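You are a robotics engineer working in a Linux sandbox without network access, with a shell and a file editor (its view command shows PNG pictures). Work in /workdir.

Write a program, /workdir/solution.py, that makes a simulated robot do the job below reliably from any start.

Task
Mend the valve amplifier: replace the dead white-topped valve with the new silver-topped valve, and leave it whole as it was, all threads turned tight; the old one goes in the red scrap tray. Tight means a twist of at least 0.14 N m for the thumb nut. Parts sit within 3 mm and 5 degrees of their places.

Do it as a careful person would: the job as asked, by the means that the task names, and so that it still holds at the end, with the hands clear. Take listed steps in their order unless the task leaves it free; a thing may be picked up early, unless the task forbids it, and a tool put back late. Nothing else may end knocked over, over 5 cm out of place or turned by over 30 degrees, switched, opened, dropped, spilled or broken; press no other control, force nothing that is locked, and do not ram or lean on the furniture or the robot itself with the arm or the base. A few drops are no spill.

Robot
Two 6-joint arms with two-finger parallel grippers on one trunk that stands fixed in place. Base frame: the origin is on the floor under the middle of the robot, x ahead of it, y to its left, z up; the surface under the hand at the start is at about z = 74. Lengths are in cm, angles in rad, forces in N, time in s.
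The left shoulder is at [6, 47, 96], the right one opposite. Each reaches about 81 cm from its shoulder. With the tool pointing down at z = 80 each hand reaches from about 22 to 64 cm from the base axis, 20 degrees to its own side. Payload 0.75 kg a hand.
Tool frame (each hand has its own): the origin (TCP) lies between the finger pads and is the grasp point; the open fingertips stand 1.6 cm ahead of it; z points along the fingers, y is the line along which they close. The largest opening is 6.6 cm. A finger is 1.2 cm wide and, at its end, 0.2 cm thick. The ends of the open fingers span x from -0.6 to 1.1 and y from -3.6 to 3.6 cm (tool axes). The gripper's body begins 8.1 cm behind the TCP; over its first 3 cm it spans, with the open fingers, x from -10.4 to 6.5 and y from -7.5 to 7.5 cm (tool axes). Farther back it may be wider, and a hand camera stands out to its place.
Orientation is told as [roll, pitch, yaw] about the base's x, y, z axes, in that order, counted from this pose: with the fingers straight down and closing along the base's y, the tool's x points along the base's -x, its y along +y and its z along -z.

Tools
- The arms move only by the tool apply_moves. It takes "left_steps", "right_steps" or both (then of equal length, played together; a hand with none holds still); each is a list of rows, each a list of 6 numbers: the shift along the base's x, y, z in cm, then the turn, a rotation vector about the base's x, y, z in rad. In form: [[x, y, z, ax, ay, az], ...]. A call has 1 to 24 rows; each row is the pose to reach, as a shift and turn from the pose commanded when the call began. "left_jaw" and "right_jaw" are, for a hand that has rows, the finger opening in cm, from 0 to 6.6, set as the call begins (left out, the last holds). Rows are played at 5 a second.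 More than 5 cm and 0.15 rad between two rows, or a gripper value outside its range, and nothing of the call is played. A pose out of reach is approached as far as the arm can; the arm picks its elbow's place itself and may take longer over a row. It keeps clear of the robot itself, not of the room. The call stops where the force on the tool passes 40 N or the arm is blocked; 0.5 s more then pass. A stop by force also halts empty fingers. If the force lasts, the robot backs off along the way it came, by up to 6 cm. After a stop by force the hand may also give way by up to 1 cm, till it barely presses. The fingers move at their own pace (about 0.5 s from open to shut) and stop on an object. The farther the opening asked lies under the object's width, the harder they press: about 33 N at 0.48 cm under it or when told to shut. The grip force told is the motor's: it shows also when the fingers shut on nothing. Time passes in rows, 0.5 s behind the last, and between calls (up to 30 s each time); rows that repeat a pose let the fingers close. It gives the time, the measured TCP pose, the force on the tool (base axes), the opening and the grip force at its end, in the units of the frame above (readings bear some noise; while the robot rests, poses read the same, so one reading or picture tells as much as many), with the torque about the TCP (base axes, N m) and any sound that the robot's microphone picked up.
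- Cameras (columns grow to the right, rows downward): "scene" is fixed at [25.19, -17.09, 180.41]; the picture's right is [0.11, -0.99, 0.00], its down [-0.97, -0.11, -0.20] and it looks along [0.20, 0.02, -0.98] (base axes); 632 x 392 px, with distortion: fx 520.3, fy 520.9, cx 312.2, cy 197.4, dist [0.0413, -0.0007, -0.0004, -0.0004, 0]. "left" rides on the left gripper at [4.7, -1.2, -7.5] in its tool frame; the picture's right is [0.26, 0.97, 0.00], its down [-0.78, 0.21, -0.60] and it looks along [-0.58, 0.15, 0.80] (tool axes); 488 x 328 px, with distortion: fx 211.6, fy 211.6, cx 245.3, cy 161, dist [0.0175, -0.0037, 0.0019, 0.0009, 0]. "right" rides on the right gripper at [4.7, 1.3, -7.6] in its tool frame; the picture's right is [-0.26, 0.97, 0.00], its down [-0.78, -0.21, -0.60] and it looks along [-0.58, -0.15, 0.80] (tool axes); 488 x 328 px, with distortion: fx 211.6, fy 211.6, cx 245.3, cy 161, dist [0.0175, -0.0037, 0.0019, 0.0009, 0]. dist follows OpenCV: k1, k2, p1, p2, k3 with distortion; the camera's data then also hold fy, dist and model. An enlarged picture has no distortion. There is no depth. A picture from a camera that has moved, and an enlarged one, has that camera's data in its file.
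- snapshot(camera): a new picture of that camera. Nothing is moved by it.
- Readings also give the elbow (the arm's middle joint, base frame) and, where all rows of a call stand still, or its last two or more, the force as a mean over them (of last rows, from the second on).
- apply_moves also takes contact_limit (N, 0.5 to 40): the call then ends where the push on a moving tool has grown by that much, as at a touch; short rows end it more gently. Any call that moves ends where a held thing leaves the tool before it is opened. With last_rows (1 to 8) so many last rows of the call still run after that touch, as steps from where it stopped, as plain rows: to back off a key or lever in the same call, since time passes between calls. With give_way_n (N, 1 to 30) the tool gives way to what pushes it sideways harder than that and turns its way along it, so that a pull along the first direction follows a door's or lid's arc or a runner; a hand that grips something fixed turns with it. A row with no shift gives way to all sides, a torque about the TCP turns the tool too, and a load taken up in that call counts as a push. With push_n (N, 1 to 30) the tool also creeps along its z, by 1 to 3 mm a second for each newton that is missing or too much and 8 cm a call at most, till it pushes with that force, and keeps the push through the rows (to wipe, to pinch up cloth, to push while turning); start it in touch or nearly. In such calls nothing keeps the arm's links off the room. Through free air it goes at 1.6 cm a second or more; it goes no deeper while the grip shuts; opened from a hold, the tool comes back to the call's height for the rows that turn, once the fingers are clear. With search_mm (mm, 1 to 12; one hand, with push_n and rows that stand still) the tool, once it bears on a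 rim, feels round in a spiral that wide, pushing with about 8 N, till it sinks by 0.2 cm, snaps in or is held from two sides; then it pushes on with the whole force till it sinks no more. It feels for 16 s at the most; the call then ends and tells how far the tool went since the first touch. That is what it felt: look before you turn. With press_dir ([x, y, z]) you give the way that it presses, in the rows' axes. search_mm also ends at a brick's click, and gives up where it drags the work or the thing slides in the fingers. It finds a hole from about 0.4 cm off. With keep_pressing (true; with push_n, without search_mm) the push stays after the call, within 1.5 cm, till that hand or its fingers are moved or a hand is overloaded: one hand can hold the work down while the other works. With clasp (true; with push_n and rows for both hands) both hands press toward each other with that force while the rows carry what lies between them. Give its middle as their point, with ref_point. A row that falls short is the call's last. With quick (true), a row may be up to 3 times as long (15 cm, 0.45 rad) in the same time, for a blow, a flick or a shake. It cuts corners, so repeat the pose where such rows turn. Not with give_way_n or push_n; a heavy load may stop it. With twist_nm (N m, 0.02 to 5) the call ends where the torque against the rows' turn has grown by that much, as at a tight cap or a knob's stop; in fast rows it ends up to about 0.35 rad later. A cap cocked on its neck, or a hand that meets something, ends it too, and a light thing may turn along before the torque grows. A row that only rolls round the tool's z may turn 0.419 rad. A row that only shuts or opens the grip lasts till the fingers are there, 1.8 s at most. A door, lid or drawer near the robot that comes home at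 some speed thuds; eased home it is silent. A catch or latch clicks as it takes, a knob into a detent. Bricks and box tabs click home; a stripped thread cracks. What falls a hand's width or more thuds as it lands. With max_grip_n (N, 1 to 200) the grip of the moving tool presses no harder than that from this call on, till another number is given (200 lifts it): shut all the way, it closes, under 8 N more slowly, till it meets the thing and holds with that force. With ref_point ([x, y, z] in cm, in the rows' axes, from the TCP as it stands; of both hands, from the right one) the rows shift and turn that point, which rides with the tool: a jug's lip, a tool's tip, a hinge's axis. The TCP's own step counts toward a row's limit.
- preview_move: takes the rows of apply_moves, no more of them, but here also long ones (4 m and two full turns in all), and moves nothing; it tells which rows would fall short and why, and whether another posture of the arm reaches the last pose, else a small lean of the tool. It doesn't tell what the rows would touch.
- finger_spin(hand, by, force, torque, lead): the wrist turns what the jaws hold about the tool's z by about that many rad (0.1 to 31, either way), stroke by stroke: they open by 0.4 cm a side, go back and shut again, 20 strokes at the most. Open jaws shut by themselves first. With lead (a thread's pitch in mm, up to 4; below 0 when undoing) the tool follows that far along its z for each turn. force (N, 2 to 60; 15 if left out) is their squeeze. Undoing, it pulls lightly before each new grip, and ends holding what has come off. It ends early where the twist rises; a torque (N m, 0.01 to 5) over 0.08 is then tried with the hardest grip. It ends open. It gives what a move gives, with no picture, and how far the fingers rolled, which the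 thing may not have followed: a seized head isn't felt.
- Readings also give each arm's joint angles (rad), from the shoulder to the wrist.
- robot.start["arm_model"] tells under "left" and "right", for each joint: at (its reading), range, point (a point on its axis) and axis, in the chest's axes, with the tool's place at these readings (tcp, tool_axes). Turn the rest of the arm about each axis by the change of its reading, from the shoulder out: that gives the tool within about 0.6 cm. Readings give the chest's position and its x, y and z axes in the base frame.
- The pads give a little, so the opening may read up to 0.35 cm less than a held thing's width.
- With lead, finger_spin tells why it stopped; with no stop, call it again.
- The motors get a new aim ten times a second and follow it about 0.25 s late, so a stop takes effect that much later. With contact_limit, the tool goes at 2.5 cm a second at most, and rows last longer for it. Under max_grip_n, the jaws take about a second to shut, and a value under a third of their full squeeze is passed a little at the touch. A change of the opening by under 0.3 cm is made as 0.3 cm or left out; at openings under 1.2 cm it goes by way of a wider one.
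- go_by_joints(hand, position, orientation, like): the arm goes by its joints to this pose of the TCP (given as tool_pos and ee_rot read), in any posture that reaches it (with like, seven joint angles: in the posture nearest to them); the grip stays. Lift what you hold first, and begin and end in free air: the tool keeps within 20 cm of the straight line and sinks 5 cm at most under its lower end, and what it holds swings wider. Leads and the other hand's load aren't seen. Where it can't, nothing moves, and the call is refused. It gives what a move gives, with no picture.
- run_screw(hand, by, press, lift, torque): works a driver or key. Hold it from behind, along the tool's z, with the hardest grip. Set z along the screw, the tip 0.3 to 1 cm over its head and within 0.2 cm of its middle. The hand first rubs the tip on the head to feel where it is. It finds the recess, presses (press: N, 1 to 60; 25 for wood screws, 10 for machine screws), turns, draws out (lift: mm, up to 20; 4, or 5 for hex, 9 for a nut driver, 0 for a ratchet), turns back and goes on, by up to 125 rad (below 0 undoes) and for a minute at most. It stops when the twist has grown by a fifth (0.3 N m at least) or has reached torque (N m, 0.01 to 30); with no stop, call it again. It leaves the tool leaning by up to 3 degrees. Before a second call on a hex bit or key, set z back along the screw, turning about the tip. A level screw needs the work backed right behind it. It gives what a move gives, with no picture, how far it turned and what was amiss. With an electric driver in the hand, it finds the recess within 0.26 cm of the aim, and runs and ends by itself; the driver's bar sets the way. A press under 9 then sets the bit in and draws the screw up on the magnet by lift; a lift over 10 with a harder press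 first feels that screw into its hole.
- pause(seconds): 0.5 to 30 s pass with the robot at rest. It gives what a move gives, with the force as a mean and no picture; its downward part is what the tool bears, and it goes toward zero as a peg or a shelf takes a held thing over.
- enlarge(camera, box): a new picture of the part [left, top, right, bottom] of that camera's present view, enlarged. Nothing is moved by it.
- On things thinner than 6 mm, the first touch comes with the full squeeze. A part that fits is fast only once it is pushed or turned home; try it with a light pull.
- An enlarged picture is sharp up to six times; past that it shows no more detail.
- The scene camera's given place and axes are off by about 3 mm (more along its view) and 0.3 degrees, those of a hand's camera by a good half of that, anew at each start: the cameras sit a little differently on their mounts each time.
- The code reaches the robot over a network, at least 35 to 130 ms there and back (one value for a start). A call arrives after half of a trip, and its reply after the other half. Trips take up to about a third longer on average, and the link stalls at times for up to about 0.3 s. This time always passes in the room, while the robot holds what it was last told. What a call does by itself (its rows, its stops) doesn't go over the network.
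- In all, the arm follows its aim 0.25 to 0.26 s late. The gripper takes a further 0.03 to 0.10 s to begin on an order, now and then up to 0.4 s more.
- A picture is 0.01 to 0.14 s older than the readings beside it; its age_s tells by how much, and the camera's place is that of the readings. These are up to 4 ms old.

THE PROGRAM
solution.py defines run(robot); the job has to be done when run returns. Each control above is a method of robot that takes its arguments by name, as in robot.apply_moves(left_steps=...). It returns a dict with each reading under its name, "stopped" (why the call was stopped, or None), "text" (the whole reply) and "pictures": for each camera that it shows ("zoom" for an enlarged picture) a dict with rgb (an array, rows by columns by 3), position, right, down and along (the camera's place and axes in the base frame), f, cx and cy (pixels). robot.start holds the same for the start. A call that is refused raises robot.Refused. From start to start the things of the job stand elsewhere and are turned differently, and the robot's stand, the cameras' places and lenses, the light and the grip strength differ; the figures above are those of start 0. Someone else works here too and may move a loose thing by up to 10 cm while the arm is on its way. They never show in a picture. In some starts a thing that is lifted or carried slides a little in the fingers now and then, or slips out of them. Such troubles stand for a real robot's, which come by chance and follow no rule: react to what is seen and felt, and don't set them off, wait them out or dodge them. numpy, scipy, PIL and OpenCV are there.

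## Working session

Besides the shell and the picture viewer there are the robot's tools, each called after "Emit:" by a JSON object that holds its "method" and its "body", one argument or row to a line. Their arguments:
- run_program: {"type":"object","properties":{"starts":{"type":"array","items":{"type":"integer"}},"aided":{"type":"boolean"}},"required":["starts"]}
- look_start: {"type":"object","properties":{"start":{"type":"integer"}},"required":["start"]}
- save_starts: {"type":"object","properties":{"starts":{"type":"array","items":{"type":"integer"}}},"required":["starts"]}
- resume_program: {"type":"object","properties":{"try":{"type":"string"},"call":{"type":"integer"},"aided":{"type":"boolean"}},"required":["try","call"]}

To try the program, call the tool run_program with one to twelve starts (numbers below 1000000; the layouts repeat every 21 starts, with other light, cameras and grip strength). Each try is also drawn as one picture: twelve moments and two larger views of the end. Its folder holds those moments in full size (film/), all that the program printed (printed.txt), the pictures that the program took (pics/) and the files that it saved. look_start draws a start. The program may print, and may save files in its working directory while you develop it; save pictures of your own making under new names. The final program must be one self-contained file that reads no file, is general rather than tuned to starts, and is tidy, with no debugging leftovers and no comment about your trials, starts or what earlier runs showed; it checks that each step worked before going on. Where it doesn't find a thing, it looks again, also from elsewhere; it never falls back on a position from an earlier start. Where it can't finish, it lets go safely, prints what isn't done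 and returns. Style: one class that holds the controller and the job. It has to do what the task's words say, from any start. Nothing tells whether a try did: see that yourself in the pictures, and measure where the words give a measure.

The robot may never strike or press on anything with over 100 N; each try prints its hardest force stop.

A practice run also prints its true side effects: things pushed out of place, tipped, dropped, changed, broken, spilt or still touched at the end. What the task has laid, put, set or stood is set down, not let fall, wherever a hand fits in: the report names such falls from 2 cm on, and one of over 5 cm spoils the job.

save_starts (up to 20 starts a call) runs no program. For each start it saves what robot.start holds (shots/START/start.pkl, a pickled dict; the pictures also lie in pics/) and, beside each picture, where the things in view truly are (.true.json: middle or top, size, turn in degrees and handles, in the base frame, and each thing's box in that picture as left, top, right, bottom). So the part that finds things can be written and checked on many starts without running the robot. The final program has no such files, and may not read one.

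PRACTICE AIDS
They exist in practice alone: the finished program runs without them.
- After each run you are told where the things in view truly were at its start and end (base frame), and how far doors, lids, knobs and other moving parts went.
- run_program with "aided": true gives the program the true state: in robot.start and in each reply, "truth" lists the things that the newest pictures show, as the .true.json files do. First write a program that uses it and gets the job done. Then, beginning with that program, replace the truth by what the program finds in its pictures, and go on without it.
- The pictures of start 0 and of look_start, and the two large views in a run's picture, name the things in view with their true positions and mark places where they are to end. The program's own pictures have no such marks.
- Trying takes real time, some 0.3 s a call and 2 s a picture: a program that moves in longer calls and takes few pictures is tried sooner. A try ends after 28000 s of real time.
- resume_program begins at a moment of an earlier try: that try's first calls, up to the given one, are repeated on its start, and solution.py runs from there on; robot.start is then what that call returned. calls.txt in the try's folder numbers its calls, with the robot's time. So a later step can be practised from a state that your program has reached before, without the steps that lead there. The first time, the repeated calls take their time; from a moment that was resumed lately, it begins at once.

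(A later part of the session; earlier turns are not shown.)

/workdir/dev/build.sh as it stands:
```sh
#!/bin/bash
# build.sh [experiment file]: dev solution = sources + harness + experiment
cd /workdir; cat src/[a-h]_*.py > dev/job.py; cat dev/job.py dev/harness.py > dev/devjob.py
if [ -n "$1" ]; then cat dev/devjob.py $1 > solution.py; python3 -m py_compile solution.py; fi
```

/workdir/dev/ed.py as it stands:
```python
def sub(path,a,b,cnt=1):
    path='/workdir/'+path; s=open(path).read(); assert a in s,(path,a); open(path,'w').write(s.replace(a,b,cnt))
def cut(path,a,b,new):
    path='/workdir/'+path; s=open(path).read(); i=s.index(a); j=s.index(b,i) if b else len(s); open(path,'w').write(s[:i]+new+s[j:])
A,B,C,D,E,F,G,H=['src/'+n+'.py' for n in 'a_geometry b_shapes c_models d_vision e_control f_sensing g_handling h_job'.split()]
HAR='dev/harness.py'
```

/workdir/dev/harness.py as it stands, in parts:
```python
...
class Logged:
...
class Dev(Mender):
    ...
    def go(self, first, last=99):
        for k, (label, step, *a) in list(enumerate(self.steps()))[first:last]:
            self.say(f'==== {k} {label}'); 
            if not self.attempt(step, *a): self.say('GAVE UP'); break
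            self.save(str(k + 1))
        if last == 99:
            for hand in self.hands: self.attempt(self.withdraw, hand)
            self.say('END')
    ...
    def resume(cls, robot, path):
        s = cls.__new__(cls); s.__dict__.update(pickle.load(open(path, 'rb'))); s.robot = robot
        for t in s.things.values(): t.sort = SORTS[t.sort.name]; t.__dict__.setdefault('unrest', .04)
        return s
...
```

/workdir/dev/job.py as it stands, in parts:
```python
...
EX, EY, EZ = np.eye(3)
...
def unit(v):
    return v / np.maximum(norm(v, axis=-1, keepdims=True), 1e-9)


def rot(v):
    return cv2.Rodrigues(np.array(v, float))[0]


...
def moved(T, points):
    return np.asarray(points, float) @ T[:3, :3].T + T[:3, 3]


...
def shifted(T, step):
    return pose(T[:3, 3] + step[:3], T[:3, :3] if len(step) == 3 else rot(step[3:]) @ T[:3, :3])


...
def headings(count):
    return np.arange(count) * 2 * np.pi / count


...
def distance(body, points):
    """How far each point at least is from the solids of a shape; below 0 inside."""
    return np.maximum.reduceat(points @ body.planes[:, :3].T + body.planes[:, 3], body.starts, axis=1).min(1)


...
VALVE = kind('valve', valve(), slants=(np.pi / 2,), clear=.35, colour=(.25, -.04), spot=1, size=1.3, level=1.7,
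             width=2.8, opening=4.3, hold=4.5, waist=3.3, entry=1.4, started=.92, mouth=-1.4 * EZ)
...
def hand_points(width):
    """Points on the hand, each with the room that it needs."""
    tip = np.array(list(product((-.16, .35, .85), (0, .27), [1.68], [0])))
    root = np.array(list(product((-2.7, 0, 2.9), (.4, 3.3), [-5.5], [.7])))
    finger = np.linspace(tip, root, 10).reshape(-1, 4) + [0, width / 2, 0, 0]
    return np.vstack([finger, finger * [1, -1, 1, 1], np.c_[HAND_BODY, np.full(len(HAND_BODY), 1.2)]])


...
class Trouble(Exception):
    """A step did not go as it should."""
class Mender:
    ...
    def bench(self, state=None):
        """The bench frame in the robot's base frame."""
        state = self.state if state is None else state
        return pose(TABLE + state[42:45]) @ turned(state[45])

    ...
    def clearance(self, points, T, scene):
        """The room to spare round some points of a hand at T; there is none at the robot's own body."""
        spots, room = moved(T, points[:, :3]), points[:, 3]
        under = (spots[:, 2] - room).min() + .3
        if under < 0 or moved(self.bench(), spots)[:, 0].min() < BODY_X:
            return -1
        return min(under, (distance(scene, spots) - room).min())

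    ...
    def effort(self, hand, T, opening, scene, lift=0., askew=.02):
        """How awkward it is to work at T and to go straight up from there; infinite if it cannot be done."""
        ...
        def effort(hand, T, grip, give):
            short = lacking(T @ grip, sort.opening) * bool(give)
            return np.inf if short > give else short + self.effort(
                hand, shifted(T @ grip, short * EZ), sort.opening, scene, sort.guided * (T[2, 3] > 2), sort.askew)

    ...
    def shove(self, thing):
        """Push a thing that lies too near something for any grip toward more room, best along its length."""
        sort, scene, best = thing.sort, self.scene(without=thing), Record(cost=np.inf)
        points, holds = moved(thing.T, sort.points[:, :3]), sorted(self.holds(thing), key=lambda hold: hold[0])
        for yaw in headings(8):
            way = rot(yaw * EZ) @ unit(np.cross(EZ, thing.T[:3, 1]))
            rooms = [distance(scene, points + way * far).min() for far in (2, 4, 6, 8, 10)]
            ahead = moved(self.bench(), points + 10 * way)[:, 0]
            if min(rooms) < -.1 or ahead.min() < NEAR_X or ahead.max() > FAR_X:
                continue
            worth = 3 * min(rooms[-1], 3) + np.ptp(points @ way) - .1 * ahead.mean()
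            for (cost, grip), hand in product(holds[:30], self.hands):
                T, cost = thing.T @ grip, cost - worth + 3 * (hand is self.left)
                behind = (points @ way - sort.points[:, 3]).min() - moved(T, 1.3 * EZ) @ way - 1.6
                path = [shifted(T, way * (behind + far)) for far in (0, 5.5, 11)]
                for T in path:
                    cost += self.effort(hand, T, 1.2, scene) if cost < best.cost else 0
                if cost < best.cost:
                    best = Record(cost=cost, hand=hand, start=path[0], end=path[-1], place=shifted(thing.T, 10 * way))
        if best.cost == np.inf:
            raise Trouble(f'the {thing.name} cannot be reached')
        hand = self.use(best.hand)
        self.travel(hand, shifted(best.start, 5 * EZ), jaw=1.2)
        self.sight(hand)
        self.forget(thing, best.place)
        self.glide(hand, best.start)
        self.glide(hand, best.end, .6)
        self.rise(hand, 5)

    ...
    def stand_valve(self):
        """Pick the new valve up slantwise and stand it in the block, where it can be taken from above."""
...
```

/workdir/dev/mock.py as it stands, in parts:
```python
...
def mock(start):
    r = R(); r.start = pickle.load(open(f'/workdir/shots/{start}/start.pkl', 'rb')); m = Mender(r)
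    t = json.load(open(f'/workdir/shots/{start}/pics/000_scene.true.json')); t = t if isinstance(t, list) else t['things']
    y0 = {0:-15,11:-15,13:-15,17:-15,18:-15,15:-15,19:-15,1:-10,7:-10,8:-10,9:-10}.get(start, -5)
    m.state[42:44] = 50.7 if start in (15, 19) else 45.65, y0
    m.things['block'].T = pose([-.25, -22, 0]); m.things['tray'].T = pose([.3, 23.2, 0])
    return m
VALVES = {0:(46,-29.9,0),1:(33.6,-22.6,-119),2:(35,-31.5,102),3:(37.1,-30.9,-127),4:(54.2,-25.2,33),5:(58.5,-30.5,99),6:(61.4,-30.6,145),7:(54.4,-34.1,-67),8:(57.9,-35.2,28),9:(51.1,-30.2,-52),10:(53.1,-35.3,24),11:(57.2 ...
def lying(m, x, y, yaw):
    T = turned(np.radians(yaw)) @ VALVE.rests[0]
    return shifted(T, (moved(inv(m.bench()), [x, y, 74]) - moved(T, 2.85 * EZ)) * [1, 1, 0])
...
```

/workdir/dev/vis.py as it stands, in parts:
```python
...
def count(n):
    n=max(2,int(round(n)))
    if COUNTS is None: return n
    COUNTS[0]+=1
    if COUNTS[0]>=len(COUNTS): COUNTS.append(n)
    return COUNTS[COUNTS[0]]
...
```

```bash
cd /workdir; grep -n "grips" /tmp/src_041/*.py | head -30; sed -n '/def part_grips\|def grips\|def upright/,/^$/p' /tmp/src_041/*.py; sed -n '/def park(/,/^$/p;/def hand_over/,/^$/p;/def scrap/,/^$/p;/def refit/,/^$/p;/def plug_in/,/^$/p' /tmp/src_041/h_job.py
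```

```text
/tmp/src_041/e_control.py:244:    def plan(self, thing, grips, goals, hands):
/tmp/src_041/e_control.py:245:        """The easiest hand, grip and goal for a thing, of grips and goals given with their own costs."""
/tmp/src_041/e_control.py:254:            for hand in hands for cost, grip in grips]
/tmp/src_041/g_handling.py:83:    def choose(self, thing, grips, goals, hands=None):
/tmp/src_041/g_handling.py:84:        plan = self.plan(thing, grips, goals, hands or self.hands)
/tmp/src_041/g_handling.py:89:    def fetch(self, thing, grips, goals, hands=None):
/tmp/src_041/g_handling.py:92:        plan = self.choose(thing, grips, goals, hands)
/tmp/src_041/h_job.py:17:        grips = [(3 * (slant - .95), grip_pose(3.3, 0, -slant) @ pose(-.2 * EZ)) for slant in (.95, 1.1)]
/tmp/src_041/h_job.py:19:        if self.plan(valve, grips, goals, [self.right]).cost > 3:
/tmp/src_041/h_job.py:20:            self.lay_ready(valve, grips[0][1])
/tmp/src_041/h_job.py:21:        hand, seat = self.fetch(valve, grips, goals, [self.right])
/tmp/src_041/h_job.py:28:        grips = [(abs(lean) + 3 * abs(roll), grip_pose(3.3, flip + roll, np.cos(flip) * (lean - np.pi / 2)) @ pose(-.3 * EZ))
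/tmp/src_041/h_job.py:33:        if valve.T is not None and self.plan(valve, grips, goals, self.hands).cost == np.inf:
/tmp/src_041/h_job.py:34:            self.shove(valve, grips, scene)
/tmp/src_041/h_job.py:35:        self.set_down(*self.fetch(valve, grips, goals))
/tmp/src_041/h_job.py:37:    def shove(self, valve, grips, scene):
/tmp/src_041/h_job.py:40:        paths = [[valve.T @ pose((way * along - .4) * EZ) @ grip for along in (-6.3, -1, 4.5)] for _, grip in grips]
/tmp/src_041/h_job.py:52:    def grips(self, sort):
/tmp/src_041/h_job.py:67:            self.set_down(*self.fetch(thing, self.grips(thing.sort), self.parking(thing, spot)))
/tmp/src_041/h_job.py:134:            hand, _ = self.fetch(nut, self.grips(NUT), [(0, nut.seat @ turned(yaw)) for yaw in headings(8)])
/tmp/src_041/h_job.py:186:            hand, goal = self.fetch(valve, self.grips(VALVE), goals, [right])
/tmp/src_041/h_job.py:208:        hand, seat = self.fetch(thing, self.grips(thing.sort), goals)
    def grips(self, sort):
        """Ways to take an upright part from above."""
        yaws = (np.pi / 2, -np.pi / 2) if sort.folds == 2 else headings(8)
        leans = (0,) if sort is NUT else (0, .15, -.15, .3, -.3)
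        return [(abs(lean), grip_pose(sort.hold, yaw, lean) @ TIPS) for yaw in yaws for lean in leans]

    def park(self, name, spot):
        """Take a part off the amplifier and stand it on the table."""
        thing = self.things[name]
        self.recall(thing)
        if thing.T is None or thing.T[2, 3] > DECK_Z - 1:
            self.set_down(*self.fetch(thing, self.grips(thing.sort), self.parking(thing, spot)))

    def scrap(self):
        """Pull the dead valve, pass it to the left hand, and lay it in the tray."""
        valve, tray = self.dead, self.things['tray']
        right, left = self.hands
        if left.held is not valve:
            middle = moved(inv(self.bench()), [34, 2, 92])
            goals = [(0, pose(middle) @ turned(yaw) @ VALVE.rest @ turned(roll))
                     for yaw in (-1.6, -2, -2.4) for roll in headings(8)]
            hand, goal = self.fetch(valve, self.grips(VALVE), goals, [right])
            self.travel(right, goal @ inv(right.grip))
            self.sight(right)
            T = self.where(right) @ right.grip
            valve.T, grip = T @ turned(np.arctan2(-T[2, 1], -T[2, 0])), grip_pose(1.2, 0, -1.8)
            self.approach(left, valve, grip, .6, .4)
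            self.grasp(left, valve, grip)
            self.set_jaw(right, 5)
            right.held = None
            self.glide(right, self.where(right) @ pose(-7 * EZ), 1.5)
            self.stand_by(right)
        lying = [pose([0, 0, .4]) @ turned(yaw) @ pose(-1.85 * EX) @ VALVE.rest for yaw in (np.pi / 2, -np.pi / 2)]
        self.recall(tray)
        self.travel(left, pose(tray.T[:3, 3] + 16 * EZ) @ grip_pose(0, -np.pi / 2))
        tray.T, tray.last = None, tray.T[:3, 3]
        self.find(left, tray)
        self.set_down(*self.fetch(valve, [], [(0, tray.T @ T) for T in lying], [left]))

    def refit(self, name, force):
        """Take a part from the table and push it home on its seat."""
        thing = self.things[name]
        goals = [(0, thing.seat @ turned(yaw)) for yaw in headings(2 if thing.sort.folds == 2 else 8)]
        hand, seat = self.fetch(thing, self.grips(thing.sort), goals)
        seat = self.engage(hand, seat, feel=thing.sort is VALVE)
        self.push_home(hand, seat, force)
        thing.fitted = True
        self.release(hand, seat)
```

```bash
cd /workdir; cat > /tmp/t1.py <<'EOF'
import sys, time; sys.path.insert(0, '/workdir/dev')
from mock import *
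class Stop(Exception): pass
def trial(start, xyz=None):
    m = mock(start); v = m.things['new valve']; v.T = lying(m, *(xyz or VALVES[start])); out = []
    real = m.plan
    def plan(*a):
        t = time.time(); p = real(*a); out.append(f'plan {p.cost:.2f} {time.time()-t:.1f}s'); return p
    m.plan = plan
    def take(thing, p):
        if p.cost == np.inf: raise Trouble('no grip')
        m._p = p; return p.hand, p.goal
    m.take = take
    def set_down(hand, goal):
        v.T = goal; out.append(f'relaid by {hand.name} at {moved(m.bench(), goal[:3,3])[:2]} z {goal[:3,2]}')
    m.set_down = set_down
    m.forget = lambda thing, T: setattr(thing, 'T', T)
    m.use = lambda h: h
    m.travel = lambda hand, T, jaw=None: out.append(f'shove {hand.name} from {moved(m.bench(), T[:3,3])}')
    m.sight = m.glide = m.rise = lambda *a, **k: None
    def engage(*a): raise Stop
    m.engage = engage
    t = time.time()
    try: m.stand_valve()
    except Stop: out.append('OK')
    except Trouble as e: out.append(f'FAIL {e}')
    return f'{start} {time.time()-t:.1f}s ' + '; '.join(out)
if __name__ == '__main__':
    from multiprocessing import Pool
    with Pool(4) as p:
        for r in p.imap(trial, range(20)): print(r, flush=True)
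EOF
nproc; time python3 /tmp/t1.py
```

```text
2
0 36.3s plan inf 0.1s; plan inf 2.3s; FAIL the new valve cannot be reached
1 1.7s plan 0.94 1.7s; OK
2 0.9s plan 0.29 0.9s; OK
3 2.2s plan 1.08 2.2s; OK
4 24.2s plan inf 0.1s; plan 0.44 0.8s; relaid by right at [ 33.65 -32.  ] z [1. 0. 0.]; plan 0.26 1.5s; OK
5 27.9s plan inf 0.1s; plan 1.23 3.2s; relaid by right at [ 33.65 -32.  ] z [1. 0. 0.]; plan 0.26 1.3s; OK
6 1.4s plan 1.04 1.4s; OK
7 2.4s plan 0.99 2.4s; OK
8 32.0s plan inf 0.1s; plan 0.91 2.3s; relaid by right at [ 34.65 -38.  ] z [0. 1. 0.]; plan 0.29 1.4s; OK
9 2.3s plan 1.05 2.3s; OK
10 25.3s plan 4.70 2.1s; plan 0.45 0.5s; relaid by right at [ 33.65 -32.  ] z [1. 0. 0.]; plan 0.26 1.1s; OK
11 25.9s plan inf 0.1s; plan 0.78 1.1s; relaid by right at [ 33.65 -42.  ] z [1. 0. 0.]; plan 0.26 1.1s; OK
12 19.5s plan inf 0.1s; plan 0.31 0.1s; relaid by right at [ 33.65 -32.  ] z [1. 0. 0.]; plan 0.26 0.1s; OK
13 1.1s plan 1.33 1.1s; OK
14 1.6s plan 1.31 1.6s; OK
15 1.2s plan 0.40 1.2s; OK
16 1.2s plan 0.29 1.2s; OK
17 2.4s plan 0.90 2.4s; OK
18 1.6s plan 0.81 1.6s; OK
19 1.9s plan 0.29 1.9s; OK
real	0m56.879s
user	1m49.131s
sys	0m0.291s
```

```bash
cd /workdir; sed -n 37,52p /tmp/src_041/h_job.py; cat > /tmp/t2.py <<'EOF'
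import sys, time; sys.path.insert(0, '/workdir/dev')
from mock import *
m = mock(0); thing = m.things['new valve']; thing.T = lying(m, *VALVES[0]); self = m
sort, scene = thing.sort, self.scene(without=thing)
points, holds = moved(thing.T, sort.points[:, :3]), sorted(self.holds(thing), key=lambda hold: hold[0])
print(thing.T)
for yaw in headings(8):
    way = rot(yaw * EZ) @ unit(np.cross(EZ, thing.T[:3, 1]))
    rooms = [distance(scene, points + way * far).min() for far in (0, 2, 4, 6, 8, 10)]
    ahead = moved(self.bench(), points + 10 * way)[:, 0]
    print(way, np.array(rooms), ahead.min(), ahead.max())
    if min(rooms) > -.1:
      for cost, grip in holds[:30]:
        T = thing.T @ grip
        behind = (points @ way - sort.points[:, 3]).min() - moved(T, 1.3 * EZ) @ way - 1.6
        path = [shifted(T, way * (behind + far)) for far in (0, 5.5, 11)]
        print('   ', round(cost,2), T[:3, 2], [round(self.effort(m.right, P, 1.2, scene),2) for P in path], [round(self.clearance(hand_points(1.2), P, scene),2) for P in path])
EOF
python3 /tmp/t2.py | head -80
```

```text
    def shove(self, valve, grips, scene):
        """Push a valve that lies too near a wall for any grip along its length, toward the robot."""
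        hand, way = self.use(self.right), -np.sign(valve.T[0, 2])
        paths = [[valve.T @ pose((way * along - .4) * EZ) @ grip for along in (-6.3, -1, 4.5)] for _, grip in grips]
        costs = [sum(self.effort(hand, T, 1.2, scene) for T in path) for path in paths]
        if min(costs) == np.inf:
            raise Trouble(f'the {valve.name} cannot be reached')
        start, _, end = paths[np.argmin(costs)]
        self.travel(hand, shifted(start, 5 * EZ), jaw=1.2)
        self.sight(hand)
        self.glide(hand, start)
        self.glide(hand, end, .6)
        self.rise(hand, 5)
        valve.T, valve.last = None, end[:3, 3]

    def grips(self, sort):
[[  0.     0.     1.    -2.5 ]
 [  0.     1.     0.   -14.9 ]
 [ -1.     0.     0.     1.47]
 [  0.     0.     0.     1.  ]]
[-1.  0.  0.] [0.43 0.48 0.51 1.9  1.9  2.71] 31.9 38.92
    0.0 [ 0.  0. -1.] [inf, inf, inf] [np.float64(-0.89), np.float64(-2.8), np.float64(-2.28)]
    0.0 [ 0. -0. -1.] [inf, inf, inf] [np.float64(-0.89), np.float64(-2.8), np.float64(-2.28)]
    0.25 [-0.25  0.   -0.97] [inf, inf, inf] [np.float64(-0.62), np.float64(-2.8), np.float64(-2.8)]
    0.25 [-0.25 -0.   -0.97] [inf, inf, inf] [np.float64(-0.66), np.float64(-2.8), np.float64(-2.8)]
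    0.25 [ 0.25  0.   -0.97] [inf, inf, inf] [np.float64(-2.8), np.float64(-2.8), np.float64(-0.01)]
    0.25 [ 0.25 -0.   -0.97] [inf, inf, inf] [np.float64(-2.8), np.float64(-2.8), np.float64(-0.21)]
    0.5 [-0.48  0.   -0.88] [inf, inf, inf] [np.float64(-0.63), np.float64(-1.35), np.float64(-2.8)]
    0.5 [-0.48 -0.   -0.88] [inf, inf, inf] [np.float64(-0.63), np.float64(-1.35), np.float64(-2.8)]
    0.5 [ 0.48  0.   -0.88] [inf, inf, np.float64(0.52)] [np.float64(-2.8), np.float64(-2.8), np.float64(0.49)]
    0.5 [ 0.48 -0.   -0.88] [inf, inf, np.float64(0.82)] [np.float64(-2.8), np.float64(-2.8), np.float64(0.09)]
    0.7 [-0.64  0.   -0.76] [inf, inf, inf] [np.float64(-0.63), np.float64(-1.36), np.float64(-2.8)]
    0.7 [-0.64 -0.   -0.76] [inf, inf, inf] [np.float64(-0.63), np.float64(-1.36), np.float64(-2.8)]
    0.7 [ 0.64  0.   -0.76] [inf, inf, np.float64(0.82)] [np.float64(-2.8), np.float64(-1.04), np.float64(0.62)]
    0.7 [ 0.64 -0.   -0.76] [inf, inf, np.float64(0.87)] [np.float64(-2.8), np.float64(-1.04), np.float64(0.33)]
    0.75 [-0.    0.25 -0.97] [inf, inf, inf] [np.float64(-0.34), np.float64(-0.34), np.float64(-0.34)]
    0.75 [-0.    0.25 -0.97] [inf, inf, inf] [np.float64(-0.34), np.float64(-0.34), np.float64(-0.34)]
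    0.75 [-0.   -0.25 -0.97] [inf, inf, inf] [np.float64(-1.79), np.float64(-3.78), np.float64(-2.28)]
    0.75 [-0.   -0.25 -0.97] [inf, inf, inf] [np.float64(-1.79), np.float64(-3.78), np.float64(-2.28)]
    1.0 [-0.25  0.24 -0.94] [inf, inf, inf] [np.float64(-0.06), np.float64(-0.35), np.float64(-0.59)]
    1.0 [-0.25  0.24 -0.94] [inf, inf, inf] [np.float64(-0.09), np.float64(-0.35), np.float64(-0.59)]
    1.0 [-0.25 -0.24 -0.94] [inf, inf, inf] [np.float64(-1.84), np.float64(-3.8), np.float64(-3.49)]
    1.0 [-0.25 -0.24 -0.94] [inf, inf, inf] [np.float64(-1.84), np.float64(-3.8), np.float64(-3.49)]
    1.0 [ 0.25  0.24 -0.94] [inf, inf, inf] [np.float64(-0.59), np.float64(-0.47), np.float64(0.14)]
    1.0 [ 0.25  0.24 -0.94] [inf, inf, inf] [np.float64(-0.59), np.float64(-0.47), np.float64(0.14)]
    1.0 [ 0.25 -0.24 -0.94] [inf, inf, inf] [np.float64(-3.74), np.float64(-3.42), np.float64(-0.83)]
    1.0 [ 0.25 -0.24 -0.94] [inf, inf, inf] [np.float64(-3.74), np.float64(-3.42), np.float64(-0.73)]
    1.25 [-0.48  0.22 -0.85] [inf, inf, inf] [np.float64(-0.19), np.float64(-0.38), np.float64(-0.97)]
    1.25 [-0.48  0.22 -0.85] [inf, inf, inf] [np.float64(-0.24), np.float64(-0.38), np.float64(-0.97)]
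    1.25 [-0.48 -0.22 -0.85] [inf, inf, inf] [np.float64(-1.57), np.float64(-2.38), np.float64(-3.68)]
    1.25 [-0.48 -0.22 -0.85] [inf, inf, inf] [np.float64(-1.48), np.float64(-2.38), np.float64(-3.68)]
[-0.71 -0.71  0.  ] [ 0.43  0.7   0.72  0.48 -0.24  1.16] 34.82893218813452 41.848932188134526
[-0. -1.  0.] [ 0.43  0.19 -0.7  -0.79 -0.79 -0.42] 41.9 48.92
[ 0.71 -0.71  0.  ] [ 0.43  0.48 -0.3  -0.39 -0.22  1.18] 48.971067811865474 55.99106781186548
[ 1. -0.  0.] [0.43 0.43 0.43 0.43 0.43 0.43] 51.9 58.92
    0.0 [ 0.  0. -1.] [inf, inf, inf] [np.float64(-1.5), np.float64(-2.8), np.float64(-1.5)]
    0.0 [ 0. -0. -1.] [inf, inf, inf] [np.float64(-1.5), np.float64(-2.8), np.float64(-1.5)]
    0.25 [-0.25  0.   -0.97] [inf, inf, inf] [np.float64(-2.8), np.float64(-2.8), np.float64(-0.89)]
    0.25 [-0.25 -0.   -0.97] [inf, inf, inf] [np.float64(-2.8), np.float64(-2.8), np.float64(-0.89)]
    0.25 [ 0.25  0.   -0.97] [np.float64(0.27), inf, inf] [np.float64(0.62), np.float64(-2.8), np.float64(-2.8)]
    0.25 [ 0.25 -0.   -0.97] [np.float64(0.87), inf, inf] [np.float64(0.16), np.float64(-2.8), np.float64(-2.8)]
    0.5 [-0.48  0.   -0.88] [inf, inf, inf] [np.float64(-2.8), np.float64(-2.13), np.float64(-0.65)]
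    0.5 [-0.48 -0.   -0.88] [inf, inf, inf] [np.float64(-2.8), np.float64(-2.13), np.float64(-0.85)]
    0.5 [ 0.48  0.   -0.88] [np.float64(0.41), inf, inf] [np.float64(0.68), np.float64(-2.13), np.float64(-2.8)]
    0.5 [ 0.48 -0.   -0.88] [np.float64(0.32), inf, inf] [np.float64(0.66), np.float64(-2.13), np.float64(-2.8)]
    0.7 [-0.64  0.   -0.76] [inf, inf, inf] [np.float64(-2.8), np.float64(-1.95), np.float64(-0.88)]
    0.7 [-0.64 -0.   -0.76] [inf, inf, inf] [np.float64(-2.8), np.float64(-1.95), np.float64(-0.64)]
    0.7 [ 0.64  0.   -0.76] [np.float64(0.9), inf, inf] [np.float64(0.63), np.float64(-0.63), np.float64(-2.8)]
    0.7 [ 0.64 -0.   -0.76] [np.float64(0.49), inf, inf] [np.float64(0.85), np.float64(-0.88), np.float64(-2.8)]
    0.75 [-0.    0.25 -0.97] [inf, inf, inf] [np.float64(-0.34), np.float64(-0.34), np.float64(-0.34)]
    0.75 [-0.    0.25 -0.97] [inf, inf, inf] [np.float64(-0.34), np.float64(-0.34), np.float64(-0.34)]
    0.75 [-0.   -0.25 -0.97] [inf, inf, inf] [np.float64(-1.5), np.float64(-3.0), np.float64(-1.79)]
    0.75 [-0.   -0.25 -0.97] [inf, inf, inf] [np.float64(-1.5), np.float64(-3.0), np.float64(-1.79)]
    1.0 [-0.25  0.24 -0.94] [inf, inf, inf] [np.float64(-0.59), np.float64(-0.47), np.float64(-0.06)]
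    1.0 [-0.25  0.24 -0.94] [inf, inf, inf] [np.float64(-0.59), np.float64(-0.47), np.float64(-0.09)]
    1.0 [-0.25 -0.24 -0.94] [inf, inf, inf] [np.float64(-3.87), np.float64(-3.81), np.float64(-1.91)]
    1.0 [-0.25 -0.24 -0.94] [inf, inf, inf] [np.float64(-3.87), np.float64(-3.81), np.float64(-1.91)]
    1.0 [ 0.25  0.24 -0.94] [inf, inf, inf] [np.float64(0.62), np.float64(-0.47), np.float64(-0.59)]
    1.0 [ 0.25  0.24 -0.94] [inf, inf, inf] [np.float64(0.33), np.float64(-0.47), np.float64(-0.59)]
    1.0 [ 0.25 -0.24 -0.94] [inf, inf, inf] [np.float64(-1.08), np.float64(-3.81), np.float64(-3.87)]
    1.0 [ 0.25 -0.24 -0.94] [inf, inf, inf] [np.float64(-0.73), np.float64(-3.81), np.float64(-3.87)]
    1.25 [-0.48  0.22 -0.85] [inf, inf, inf] [np.float64(-0.97), np.float64(-0.38), np.float64(-0.19)]
    1.25 [-0.48  0.22 -0.85] [inf, inf, inf] [np.float64(-0.97), np.float64(-0.38), np.float64(-0.28)]
    1.25 [-0.48 -0.22 -0.85] [inf, inf, inf] [np.float64(-3.88), np.float64(-2.66), np.float64(-1.68)]
    1.25 [-0.48 -0.22 -0.85] [inf, inf, inf] [np.float64(-3.88), np.float64(-2.66), np.float64(-1.8)]
[0.71 0.71 0.  ] [ 0.43 -0.99 -1.89 -1.89 -1.9  -1.9 ] 48.971067811865474 55.99106781186548
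[0. 1. 0.] [ 0.43 -1.49 -1.89 -1.89 -1.89 -1.89] 41.9 48.92
[-0.71  0.71  0.  ] [ 0.43 -0.9  -0.93 -1.47 -1.47 -0.22] 34.82893218813453 41.848932188134526
```

```bash
cd /workdir; python3 - <<'EOF'
import sys; sys.path.insert(0,'dev')
from ed import *
sub(G, "product(holds[:30], self.hands)", "product(holds, self.hands)")
EOF
dev/build.sh; cat > /tmp/t3.py <<'EOF'
import sys; sys.path.insert(0,'/tmp')
from t1 import *
for a in [(0,), (0,(46,-30.2,180)), (0,(46,-30.5,8)), (0,(47,-31,-10))]: print(trial(*a), flush=True)
EOF
python3 /tmp/t3.py
```

```text
0 4.5s plan inf 0.0s; plan inf 0.1s; shove right from [ 51.93 -30.29  81.28]; plan inf 0.0s; plan 0.08 0.0s; relaid by right at [ 33.65 -42.  ] z [1. 0. 0.]; plan 0.26 0.1s; OK
0 2.7s plan inf 0.0s; plan inf 0.1s; shove right from [ 51.85 -30.59  81.28]; plan 1.11 0.1s; OK
0 4.4s plan inf 0.0s; plan inf 0.1s; shove right from [ 51.93 -30.06  81.28]; plan inf 0.0s; plan 0.06 0.0s; relaid by right at [ 33.65 -42.  ] z [1. 0. 0.]; plan 0.26 0.1s; OK
0 5.0s plan inf 0.0s; plan inf 0.1s; shove right from [ 41.17 -30.37  81.28]; plan inf 0.0s; plan 1.24 0.1s; relaid by right at [ 33.94 -41.29] z [ 0.71 -0.71  0.  ]; plan 0.29 0.1s; OK
```

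```bash
cd /workdir; cat > /tmp/t4.py <<'EOF'
import sys; sys.path.insert(0,'/tmp')
from t1 import *
rng = np.random.default_rng(1); cases = []
while len(cases) < 120:
    s = int(rng.integers(20)); x, y, yaw = VALVES[s]; a = rng.uniform(0, 7); d = rng.uniform(3, 10)
    p = (round(x + d*np.cos(a),1), round(y + d*np.sin(a),1), round(yaw + rng.uniform(-20, 20)))
    m = mock(s); T = lying(m, *p); pts = moved(T, VALVE.points[:, :3])
    if (distance(m.scene(), pts) - VALVE.points[:, 3]).min() > .5 and moved(m.bench(), pts)[:, 0].max() < 64: cases.append((s, p))
def f(c): return str(c[1]) + ' ' + trial(*c)
from multiprocessing import Pool
with Pool(2) as p: rs = p.map(f, cases)
print(sum('OK' in r for r in rs), len(rs), sum('shove' in r for r in rs), sum('relaid' in r for r in rs))
for r in rs:
    if 'OK' not in r or 'shove' in r or r.count('relaid') > 1 or 'left' in r: print(r)
EOF
time OMP_NUM_THREADS=1 python3 /tmp/t4.py
```

```text
120 120 0 56
(np.float64(36.0), np.float64(3.2), -71) 12 4.0s plan inf 0.0s; plan 2.43 0.2s; relaid by right at [ 35.36 -32.71] z [-0.71  0.71  0.  ]; plan inf 0.0s; plan 1.61 0.3s; relaid by right at [ 35.36 -32.71] z [-0.71  0.71  0.  ]; plan 1.05 0.1s; OK
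(np.float64(36.6), np.float64(5.2), -77) 12 3.8s plan inf 0.0s; plan 2.42 0.1s; relaid by right at [ 35.36 -32.71] z [-0.71  0.71  0.  ]; plan inf 0.0s; plan 1.61 0.2s; relaid by right at [ 35.36 -32.71] z [-0.71  0.71  0.  ]; plan 1.05 0.1s; OK
real	1m13.106s
user	2m6.327s
sys	0m0.372s
```

```bash
cd /workdir; cat dev/log.py; grep -n "look\|close\|dropped" runs/036_start87/log.txt | cut -c1-400; ls /tmp/*.py | head -80
```

```text
import pickle,time
class Logged:
    def __init__(s,robot):
        s.r=robot; s.start=robot.start; s.Refused=robot.Refused; s.f=open('log.pkl','wb'); s.n=0
        s.put('start',{},robot.start)
    def put(s,name,k,r):
        r=dict(r); r.pop('text',None) if name in('apply_moves',) and not r.get('stopped') and 0 else None
        if name!='start' and r.get('pictures'):
            r['pictures']={c:{a:b for a,b in p.items() if a!='rgb'} for c,p in r['pictures'].items()}
        pickle.dump((s.n,name,k,r),s.f); s.f.flush(); s.n+=1
    def note(s,**k):
        pickle.dump((s.n-1,'note',k,{}),s.f); s.f.flush()
    def __getattr__(s,name):
        def f(**k):
            t=time.time(); r=getattr(s.r,name)(**k); r['wall']=(t,time.time()); s.put(name,k,r); return r
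        return f
def load(d):
    out=[]
    with open(d+'/log.pkl','rb') as f:
        while True:
            try: out.append(pickle.load(f))
            except EOFError: break
    return out
10:[470s c290] dropped right nut [ -7.8  -24.1   12.12]
20:[496s c311] dropped right cap [-14.08 -27.8   12.67]
30:[519s c332] dropped left cap [-10.06 -34.02  12.36]
40:[546s c350] dropped retainer [ -2.79 -14.12  14.4 ]
43:[547s c352] look 66 [('valve retainer', array([ 40.1, -20.4,  74.5]), 162.0, 175), ('push-on cap', array([ 40.6, -38.7,  74.7]), 86.0, 90), ('push-on cap', array([ 30.2, -32.5,  74.7]), -100.0, 90), ('thumb nut', array([33.5, 11.3, 74.7]), -149.0, 0), ('thumb nut', array([ 36. , -28.3,  74.7]), 171.0, 0)]
44:   close 67 valve retainer [ -5.26 -15.32   0.77] 162.0 175
45:   close 68 push-on cap [ -4.78 -33.62   0.97] 86.0 90
46:   close 69 push-on cap [-15.17 -27.41   0.97] -100.0 90
47:   close 70 thumb nut [ -9.37 -23.22   0.97] 171.0 0
49:[552s c358] look 71 [('valve retainer', array([ 40.1, -20.4,  74.5]), 162.0, 175), ('push-on cap', array([ 30.2, -32.5,  74.7]), -100.0, 90), ('thumb nut', array([33.5, 11.3, 74.7]), -149.0, 0), ('thumb nut', array([ 36. , -28.3,  74.7]), 171.0, 0)]
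50:   close 72 valve retainer [ -5.24 -15.33   0.77] 162.0 175
51:   close 73 push-on cap [-15.13 -27.43   0.97] -100.0 90
52:   close 74 thumb nut [-11.84  16.37   0.97] -149.0 0
53:   close 75 thumb nut [ -9.33 -23.23   0.97] 171.0 0
55:[558s c364] look 76 [('valve retainer', array([ 40.1, -20.4,  74.5]), 162.0, 175), ('push-on cap', array([ 40.6, -38.7,  74.7]), 86.0, 90), ('push-on cap', array([ 30.2, -32.5,  74.7]), -100.0, 90), ('thumb nut', array([33.5, 11.3, 74.7]), -149.0, 0), ('thumb nut', array([ 36. , -28.3,  74.7]), 171.0, 0)]
56:   close 77 valve retainer [ -5.24 -15.33   0.77] 162.0 175
57:   close 78 push-on cap [ -4.73 -33.63   0.97] 86.0 90
58:   close 79 push-on cap [-15.13 -27.44   0.97] -100.0 90
59:   close 80 thumb nut [ -9.33 -23.23   0.97] 171.0 0
61:[564s c370] look 81 [('push-on cap', array([ 40.6, -38.7,  74.7]), 86.0, 90), ('push-on cap', array([ 30.2, -32.5,  74.7]), -100.0, 90), ('thumb nut', array([33.5, 11.3, 74.7]), -149.0, 0), ('thumb nut', array([ 36. , -28.3,  74.7]), 171.0, 0)]
62:   close 82 push-on cap [ -4.73 -33.63   0.97] 86.0 90
63:   close 83 push-on cap [-15.13 -27.44   0.97] -100.0 90
/tmp/a.py
/tmp/an.py
/tmp/b.py
/tmp/bv.py
/tmp/cmp.py
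/tmp/drop.py
/tmp/e1.py
/tmp/e2.py
/tmp/e3.py
/tmp/exp.py
/tmp/fit_in.py
/tmp/full.py
/tmp/fv.py
/tmp/mont.py
/tmp/stiff.py
/tmp/t.py
/tmp/t1.py
/tmp/t2.py
/tmp/t3.py
/tmp/t4.py
```

```bash
cd /workdir; grep CHECKPOINT runs/036_start87/log.txt; tail -3 runs/036_start87/calls.txt | cut -c1-200; cat > /tmp/x.py <<'EOF'
def run(robot):
    s = Dev.resume(Logged(robot), '/workdir/runs/036_start87/state_D.pkl')
    s.go(8)
EOF
dev/build.sh /tmp/x.py; cat dev/sum.sh dev/brief.sh
```

```text
[546s c350] CHECKPOINT D
370 563.9 s enlarge
371 564.4 s enlarge
372 564.5 s enlarge
#!/bin/bash
# sum.sh PREFIX: one block per run with troubles
for d in /workdir/runs/$1*; do echo "## $(basename $d): $(grep -c . $d/log.txt) lines, last: $(grep -v CHECKP $d/log.txt | grep '^\[' | tail -1 | cut -c1-60)"
awk '/====/{step=$0; sub(/.*==== /,"",step)} /RECOVER|GAVE UP|tighten (True|False)|heard.*(thud|crack|clat|break|smash)|STOPPED/ && !/left the tool.*time:/ {print "   (" step ") " $0}' $d/log.txt | sed 's/  */ /g; s/<run_path>.//; s/Trouble: //; s/; the commanded pose.*//; s/stopped in row//; s/ arm was stopped//' | cut -c1-${2:-170} | head -${3:-14}; done
#!/bin/bash
# brief.sh run [pattern]: log without the routine good fits
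awk '!( ($2=="locate" && $NF!="BAD") || ($2=="recognise") || /CHECKPOINT/ )' /workdir/runs/$1/log.txt | sed 's/  */ /g; s/\[ /[/g; s/ \]/]/g' | cut -c1-150
```

Emit:
{"method": "resume_program", "body": {
  "try": "036_start87",
  "call": 350
}}

```text
start 87: the program ran to its end; ended at 1255 s after 549 calls; force stops 0; side effects: none; picture: runs/042_start87/film.png
truly, at the start (base frame, cm): valve cage middle [45.7, -5.0, 82.6], turned -90.0 degrees; silver-topped valve middle [45.7, -2.6, 81.1], turned -90.0 degrees; silver-topped valve middle [37.1, -30.9, 75.5], turned -127.0 degrees; thumb nut middle [45.7, 2.8, 88.2], turned -90.0 degrees; thumb nut middle [45.7, -12.8, 88.2], turned -90.0 degrees; dead white-topped valve middle [45.7, -7.4, 81.1], turned -90.0 degrees; amp scrap top [46.0, 18.2, 74.4], turned -90.0 degrees; red scrap tray middle [46.0, 18.2, 75.4], turned -90.0 degrees; amplifier chassis middle [48.0, -5.0, 81.3], turned -90.0 degrees
truly, at the end (base frame, cm): valve cage middle [45.6, -5.0, 82.6], turned -90.0 degrees; silver-topped valve middle [45.6, -2.6, 81.1], turned -90.0 degrees; silver-topped valve middle [45.6, -7.4, 81.1], turned -1.0 degrees; thumb nut middle [45.6, 2.8, 88.2], turned 41.0 degrees; thumb nut middle [45.7, -12.8, 88.2], turned -43.0 degrees; dead white-topped valve middle [45.8, 18.1, 75.9], turned -179.0 degrees; amp scrap top [46.0, 18.2, 74.4], turned -90.0 degrees; pickup cover middle [51.5, 51.5, 74.9], turned -90.0 degrees; red scrap tray middle [46.0, 18.2, 75.4], turned -90.0 degrees; cream coil middle [47.5, 64.0, 74.6], turned -86.0 degrees
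Trouble: the retainer is not where it was.
```

```bash
cd /workdir; dev/brief.sh 042_start87 | sed -n '/==== 11/,/==== 14/p' | grep -v "trim\|settled" | head -120
```

```text
[695s c481] ==== 11 put the retainer back
 v92 tint 0.90 of 121
[700s c485] plan retainer 1.94 0.0s right [0.72 0.53 1.99 -0.43 0.4 1.1] -> [0. 0. 11.02] [0.74 0.74 1.12 0.25 1.07 -0.83]
 v94 spot retainer 0.31 n154 [-4.67 -16.47 0.02] by [0.14 0.15 0.02] [-0. 0.2 1.3] BAD
[704s c488] RECOVER <run_path>.Trouble: the retainer is not where it was
 v97 tint 0.92 of 121
[708s c493] plan retainer 0.31 0.0s right [0.66 0.51 1.96 -0.09 0.47 0.72] -> [0. 0. 11.02] [0.82 0.93 0.74 0.01 1.45 -0.67]
 v99 spot retainer 0.72 n175 [-5.36 -16.63 1.07] by [0.07 0.02 0.06] [0.7 0.1 0.2] 
[724s c507] grasp retainer 3.53 [3.9 2.5 0.3]
 v101 inspect retainer 0.73 n314 [-0.06 -0.02 -0.02] [0.2 0.1 0.3] 
 v103 inspect retainer 0.75 n312 [-0.09 -0.03 -0.02] [0.2 0.2 0.4] 
 v104 inspect retainer 0.76 n155 [-0.09 -0.03 -0.01] [0.1 0.2 0.3] 
[744s c527] height retainer seen 0.69 joints [-0.02 -0.18 0.75] force [-9.6 -11. 0.5]
 v105 inspect retainer 0.77 n156 [-0.1 -0.02 -0.02] [0.1 -0.2 0.3] 
[749s c531] height retainer seen 0.06 joints [0.01 -0.06 0.03] force [2.9 2.3 13.6]
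[751s c532] release retainer off [0.02 -0.1 0.1] force [-10. -11.9 -2.9]
 v107 spot retainer 0.81 n178 [-0. -0.06 11.04] by [-0. -0.06 0.02] [0.2 0.1 -0.1] 
[754s c536] ==== 12 push the left cap on
 v108 tint 0.00 of 0
 v110 tint 0.51 of 121
[759s c540] plan left cap inf 0.0s
[759s c540] plan left cap 17.59 2.3s right [0.3 0.82 1.53 -0.06 1.49 0.03] -> [-11.57 -26.43 0.74] [1. 0.61 2.23 -1.13 0.96 2.88]
 v111 locate r 0.00 n0 far 0.0 [0. 0. 0.] [0. 0. 0.] BAD
 v112 spot left cap 0.78 n40 [-6.8 -33.29 1.64] by [-0.16 0.07 -0.04] [-0. -0. 0.] 
[778s c554] grasp left cap 1.26 [4.1 1.3 0.5]
 v113 inspect left cap 0.60 n24 [-0.07 -0.01 0.06] [0. 0.3 -0.] 
[790s c562] release left cap off [-0. -0. 0.09] force [-3. -1.7 11.9]
 v115 spot left cap 0.86 n58 [-11.81 -26.74 0.84] by [-0.01 -0.17 0.09] [-0.1 -0.1 0.4] 
 v117 tint 0.50 of 121
[792s c568] plan left cap inf 0.0s
[792s c568] plan left cap 1.93 0.3s right [0.13 0.64 1.94 0.59 1.09 0.58] -> [-11. -27. 0.] [-0.05 0.59 2.31 1.31 0.88 -2.73]
 v118 locate r 0.72 n10 far 1.1 [0.24 -0.09 -0.03] [-0.2 -0.3 -0.3] BAD
 v119 spot left cap 0.67 n63 [-11.86 -26.79 0.68] by [-0.01 -0.06 -0.07] [0. 0. 0.4] 
[813s c582] grasp left cap 1.26 [1.2 0.9 -0.4]
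 v120 inspect left cap 0.67 n25 [0.19 -0. 0.03] [-0. 0.1 0.] 
[828s c592] release left cap off [-0.01 -0. -0.04] force [-3.4 -2.3 12.3]
 v122 spot left cap 0.68 n68 [-11.4 -27.35 0.01] by [-0.03 -0.28 0.01] [0. -0.1 -0.] 
 v124 tint 0.65 of 121
[830s c598] plan left cap 1.08 0.8s right [0.53 0.52 2. -0.07 0.91 -0.06] -> [0. 5.6 11.32] [0.82 0.91 0.77 0.23 1.23 2.43]
 v126 spot left cap 0.53 n42 [-11.25 -27.28 0.01] by [0.13 0.09 0.01] [0. -0. 0.] 
[848s c609] grasp left cap 1.26 [1.8 1.6 -0.6]
 v128 inspect left cap 0.58 n47 [0.01 0.02 -0.01] [0.1 1.7 0.] 
 v130 inspect left cap 0.67 n59 [0.04 -0.02 -0.05] [0. 1.7 0.] 
 v131 inspect left cap 0.55 n29 [0.05 -0.02 -0.06] [0. 0.8 -0.] 
[872s c633] height left cap seen 0.06 joints [-0.16 -0.02 0.11] force [-11.2 -12.3 1.6]
 heard: snap call 284
 v132 inspect left cap 0.53 n29 [0.04 -0.02 -0.06] [0. 0.3 -0.] 
[877s c637] height left cap seen -0.07 joints [-0.04 0.03 -0.16] force [-0.9 -1.8 24.1]
[879s c638] release left cap off [-0.07 0.02 -0.13] force [11.3 10.2 6.6]
 v134 spot left cap 0.70 n32 [-0.01 5.6 11.32] by [-0.01 -0. -0.] [0. 0. -0.] 
[882s c642] ==== 13 push the right cap on
 v138 tint 0.60 of 121
[892s c648] plan right cap 0.95 0.1s right [0.55 0.62 1.74 0.19 0.69 2.12] -> [0. -5.6 11.32] [0.79 0.82 0.91 -0.1 1.5 -0.67]
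 v140 spot right cap 0.68 n52 [-2.12 -16.15 0.06] by [0.01 -0.09 0.06] [0.1 -0. 0.] 
[909s c659] grasp right cap 1.22 [3.4 2.6 0.4]
 v142 inspect right cap 0.59 n44 [-0.08 -0.04 -0.06] [0. 0.7 -0.] 
 v144 inspect right cap 0.69 n54 [-0.03 -0.03 -0.13] [-0.1 0.5 -0.] 
 v145 inspect right cap 0.69 n28 [-0.04 -0.03 -0.1] [-0. 0.3 -0.] 
[937s c684] height right cap seen 0.63 joints [0.04 -0.01 0.79] force [-5.3 -5.8 3.5]
 heard: snap call 335
 v146 inspect right cap 0.64 n28 [-0.05 -0.03 -0.1] [-0. 0.2 -0.] 
[942s c688] height right cap seen -0.12 joints [0.1 0.03 -0.18] force [-4.6 -4.1 19.6]
[944s c689] release right cap off [0.06 0.05 -0.14] force [5.7 7. 1.7]
 v148 spot right cap 0.73 n43 [-0. -5.6 11.32] by [-0. -0. 0.] [-0. 0.1 -0.] 
[947s c693] ==== 14 put the cage back
```

View /workdir/runs/042_start87/film.png

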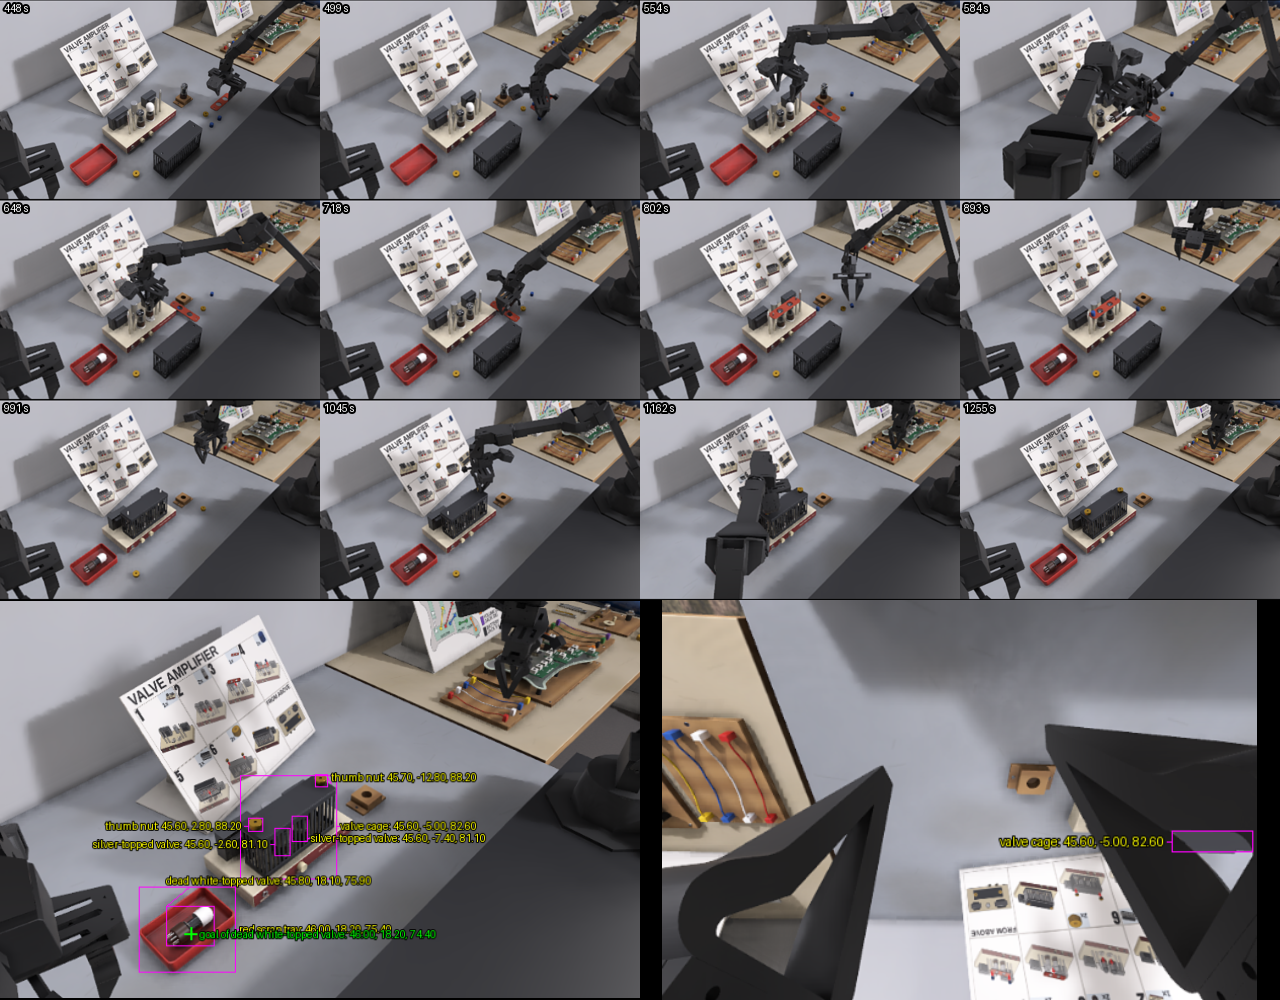

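```bash
cd /workdir; cat /tmp/full.py; dev/build.sh /tmp/full.py; cp -r src /tmp/src_042
```

```text
def run(robot):
    s = Dev(Logged(robot)); s.go(0)
```

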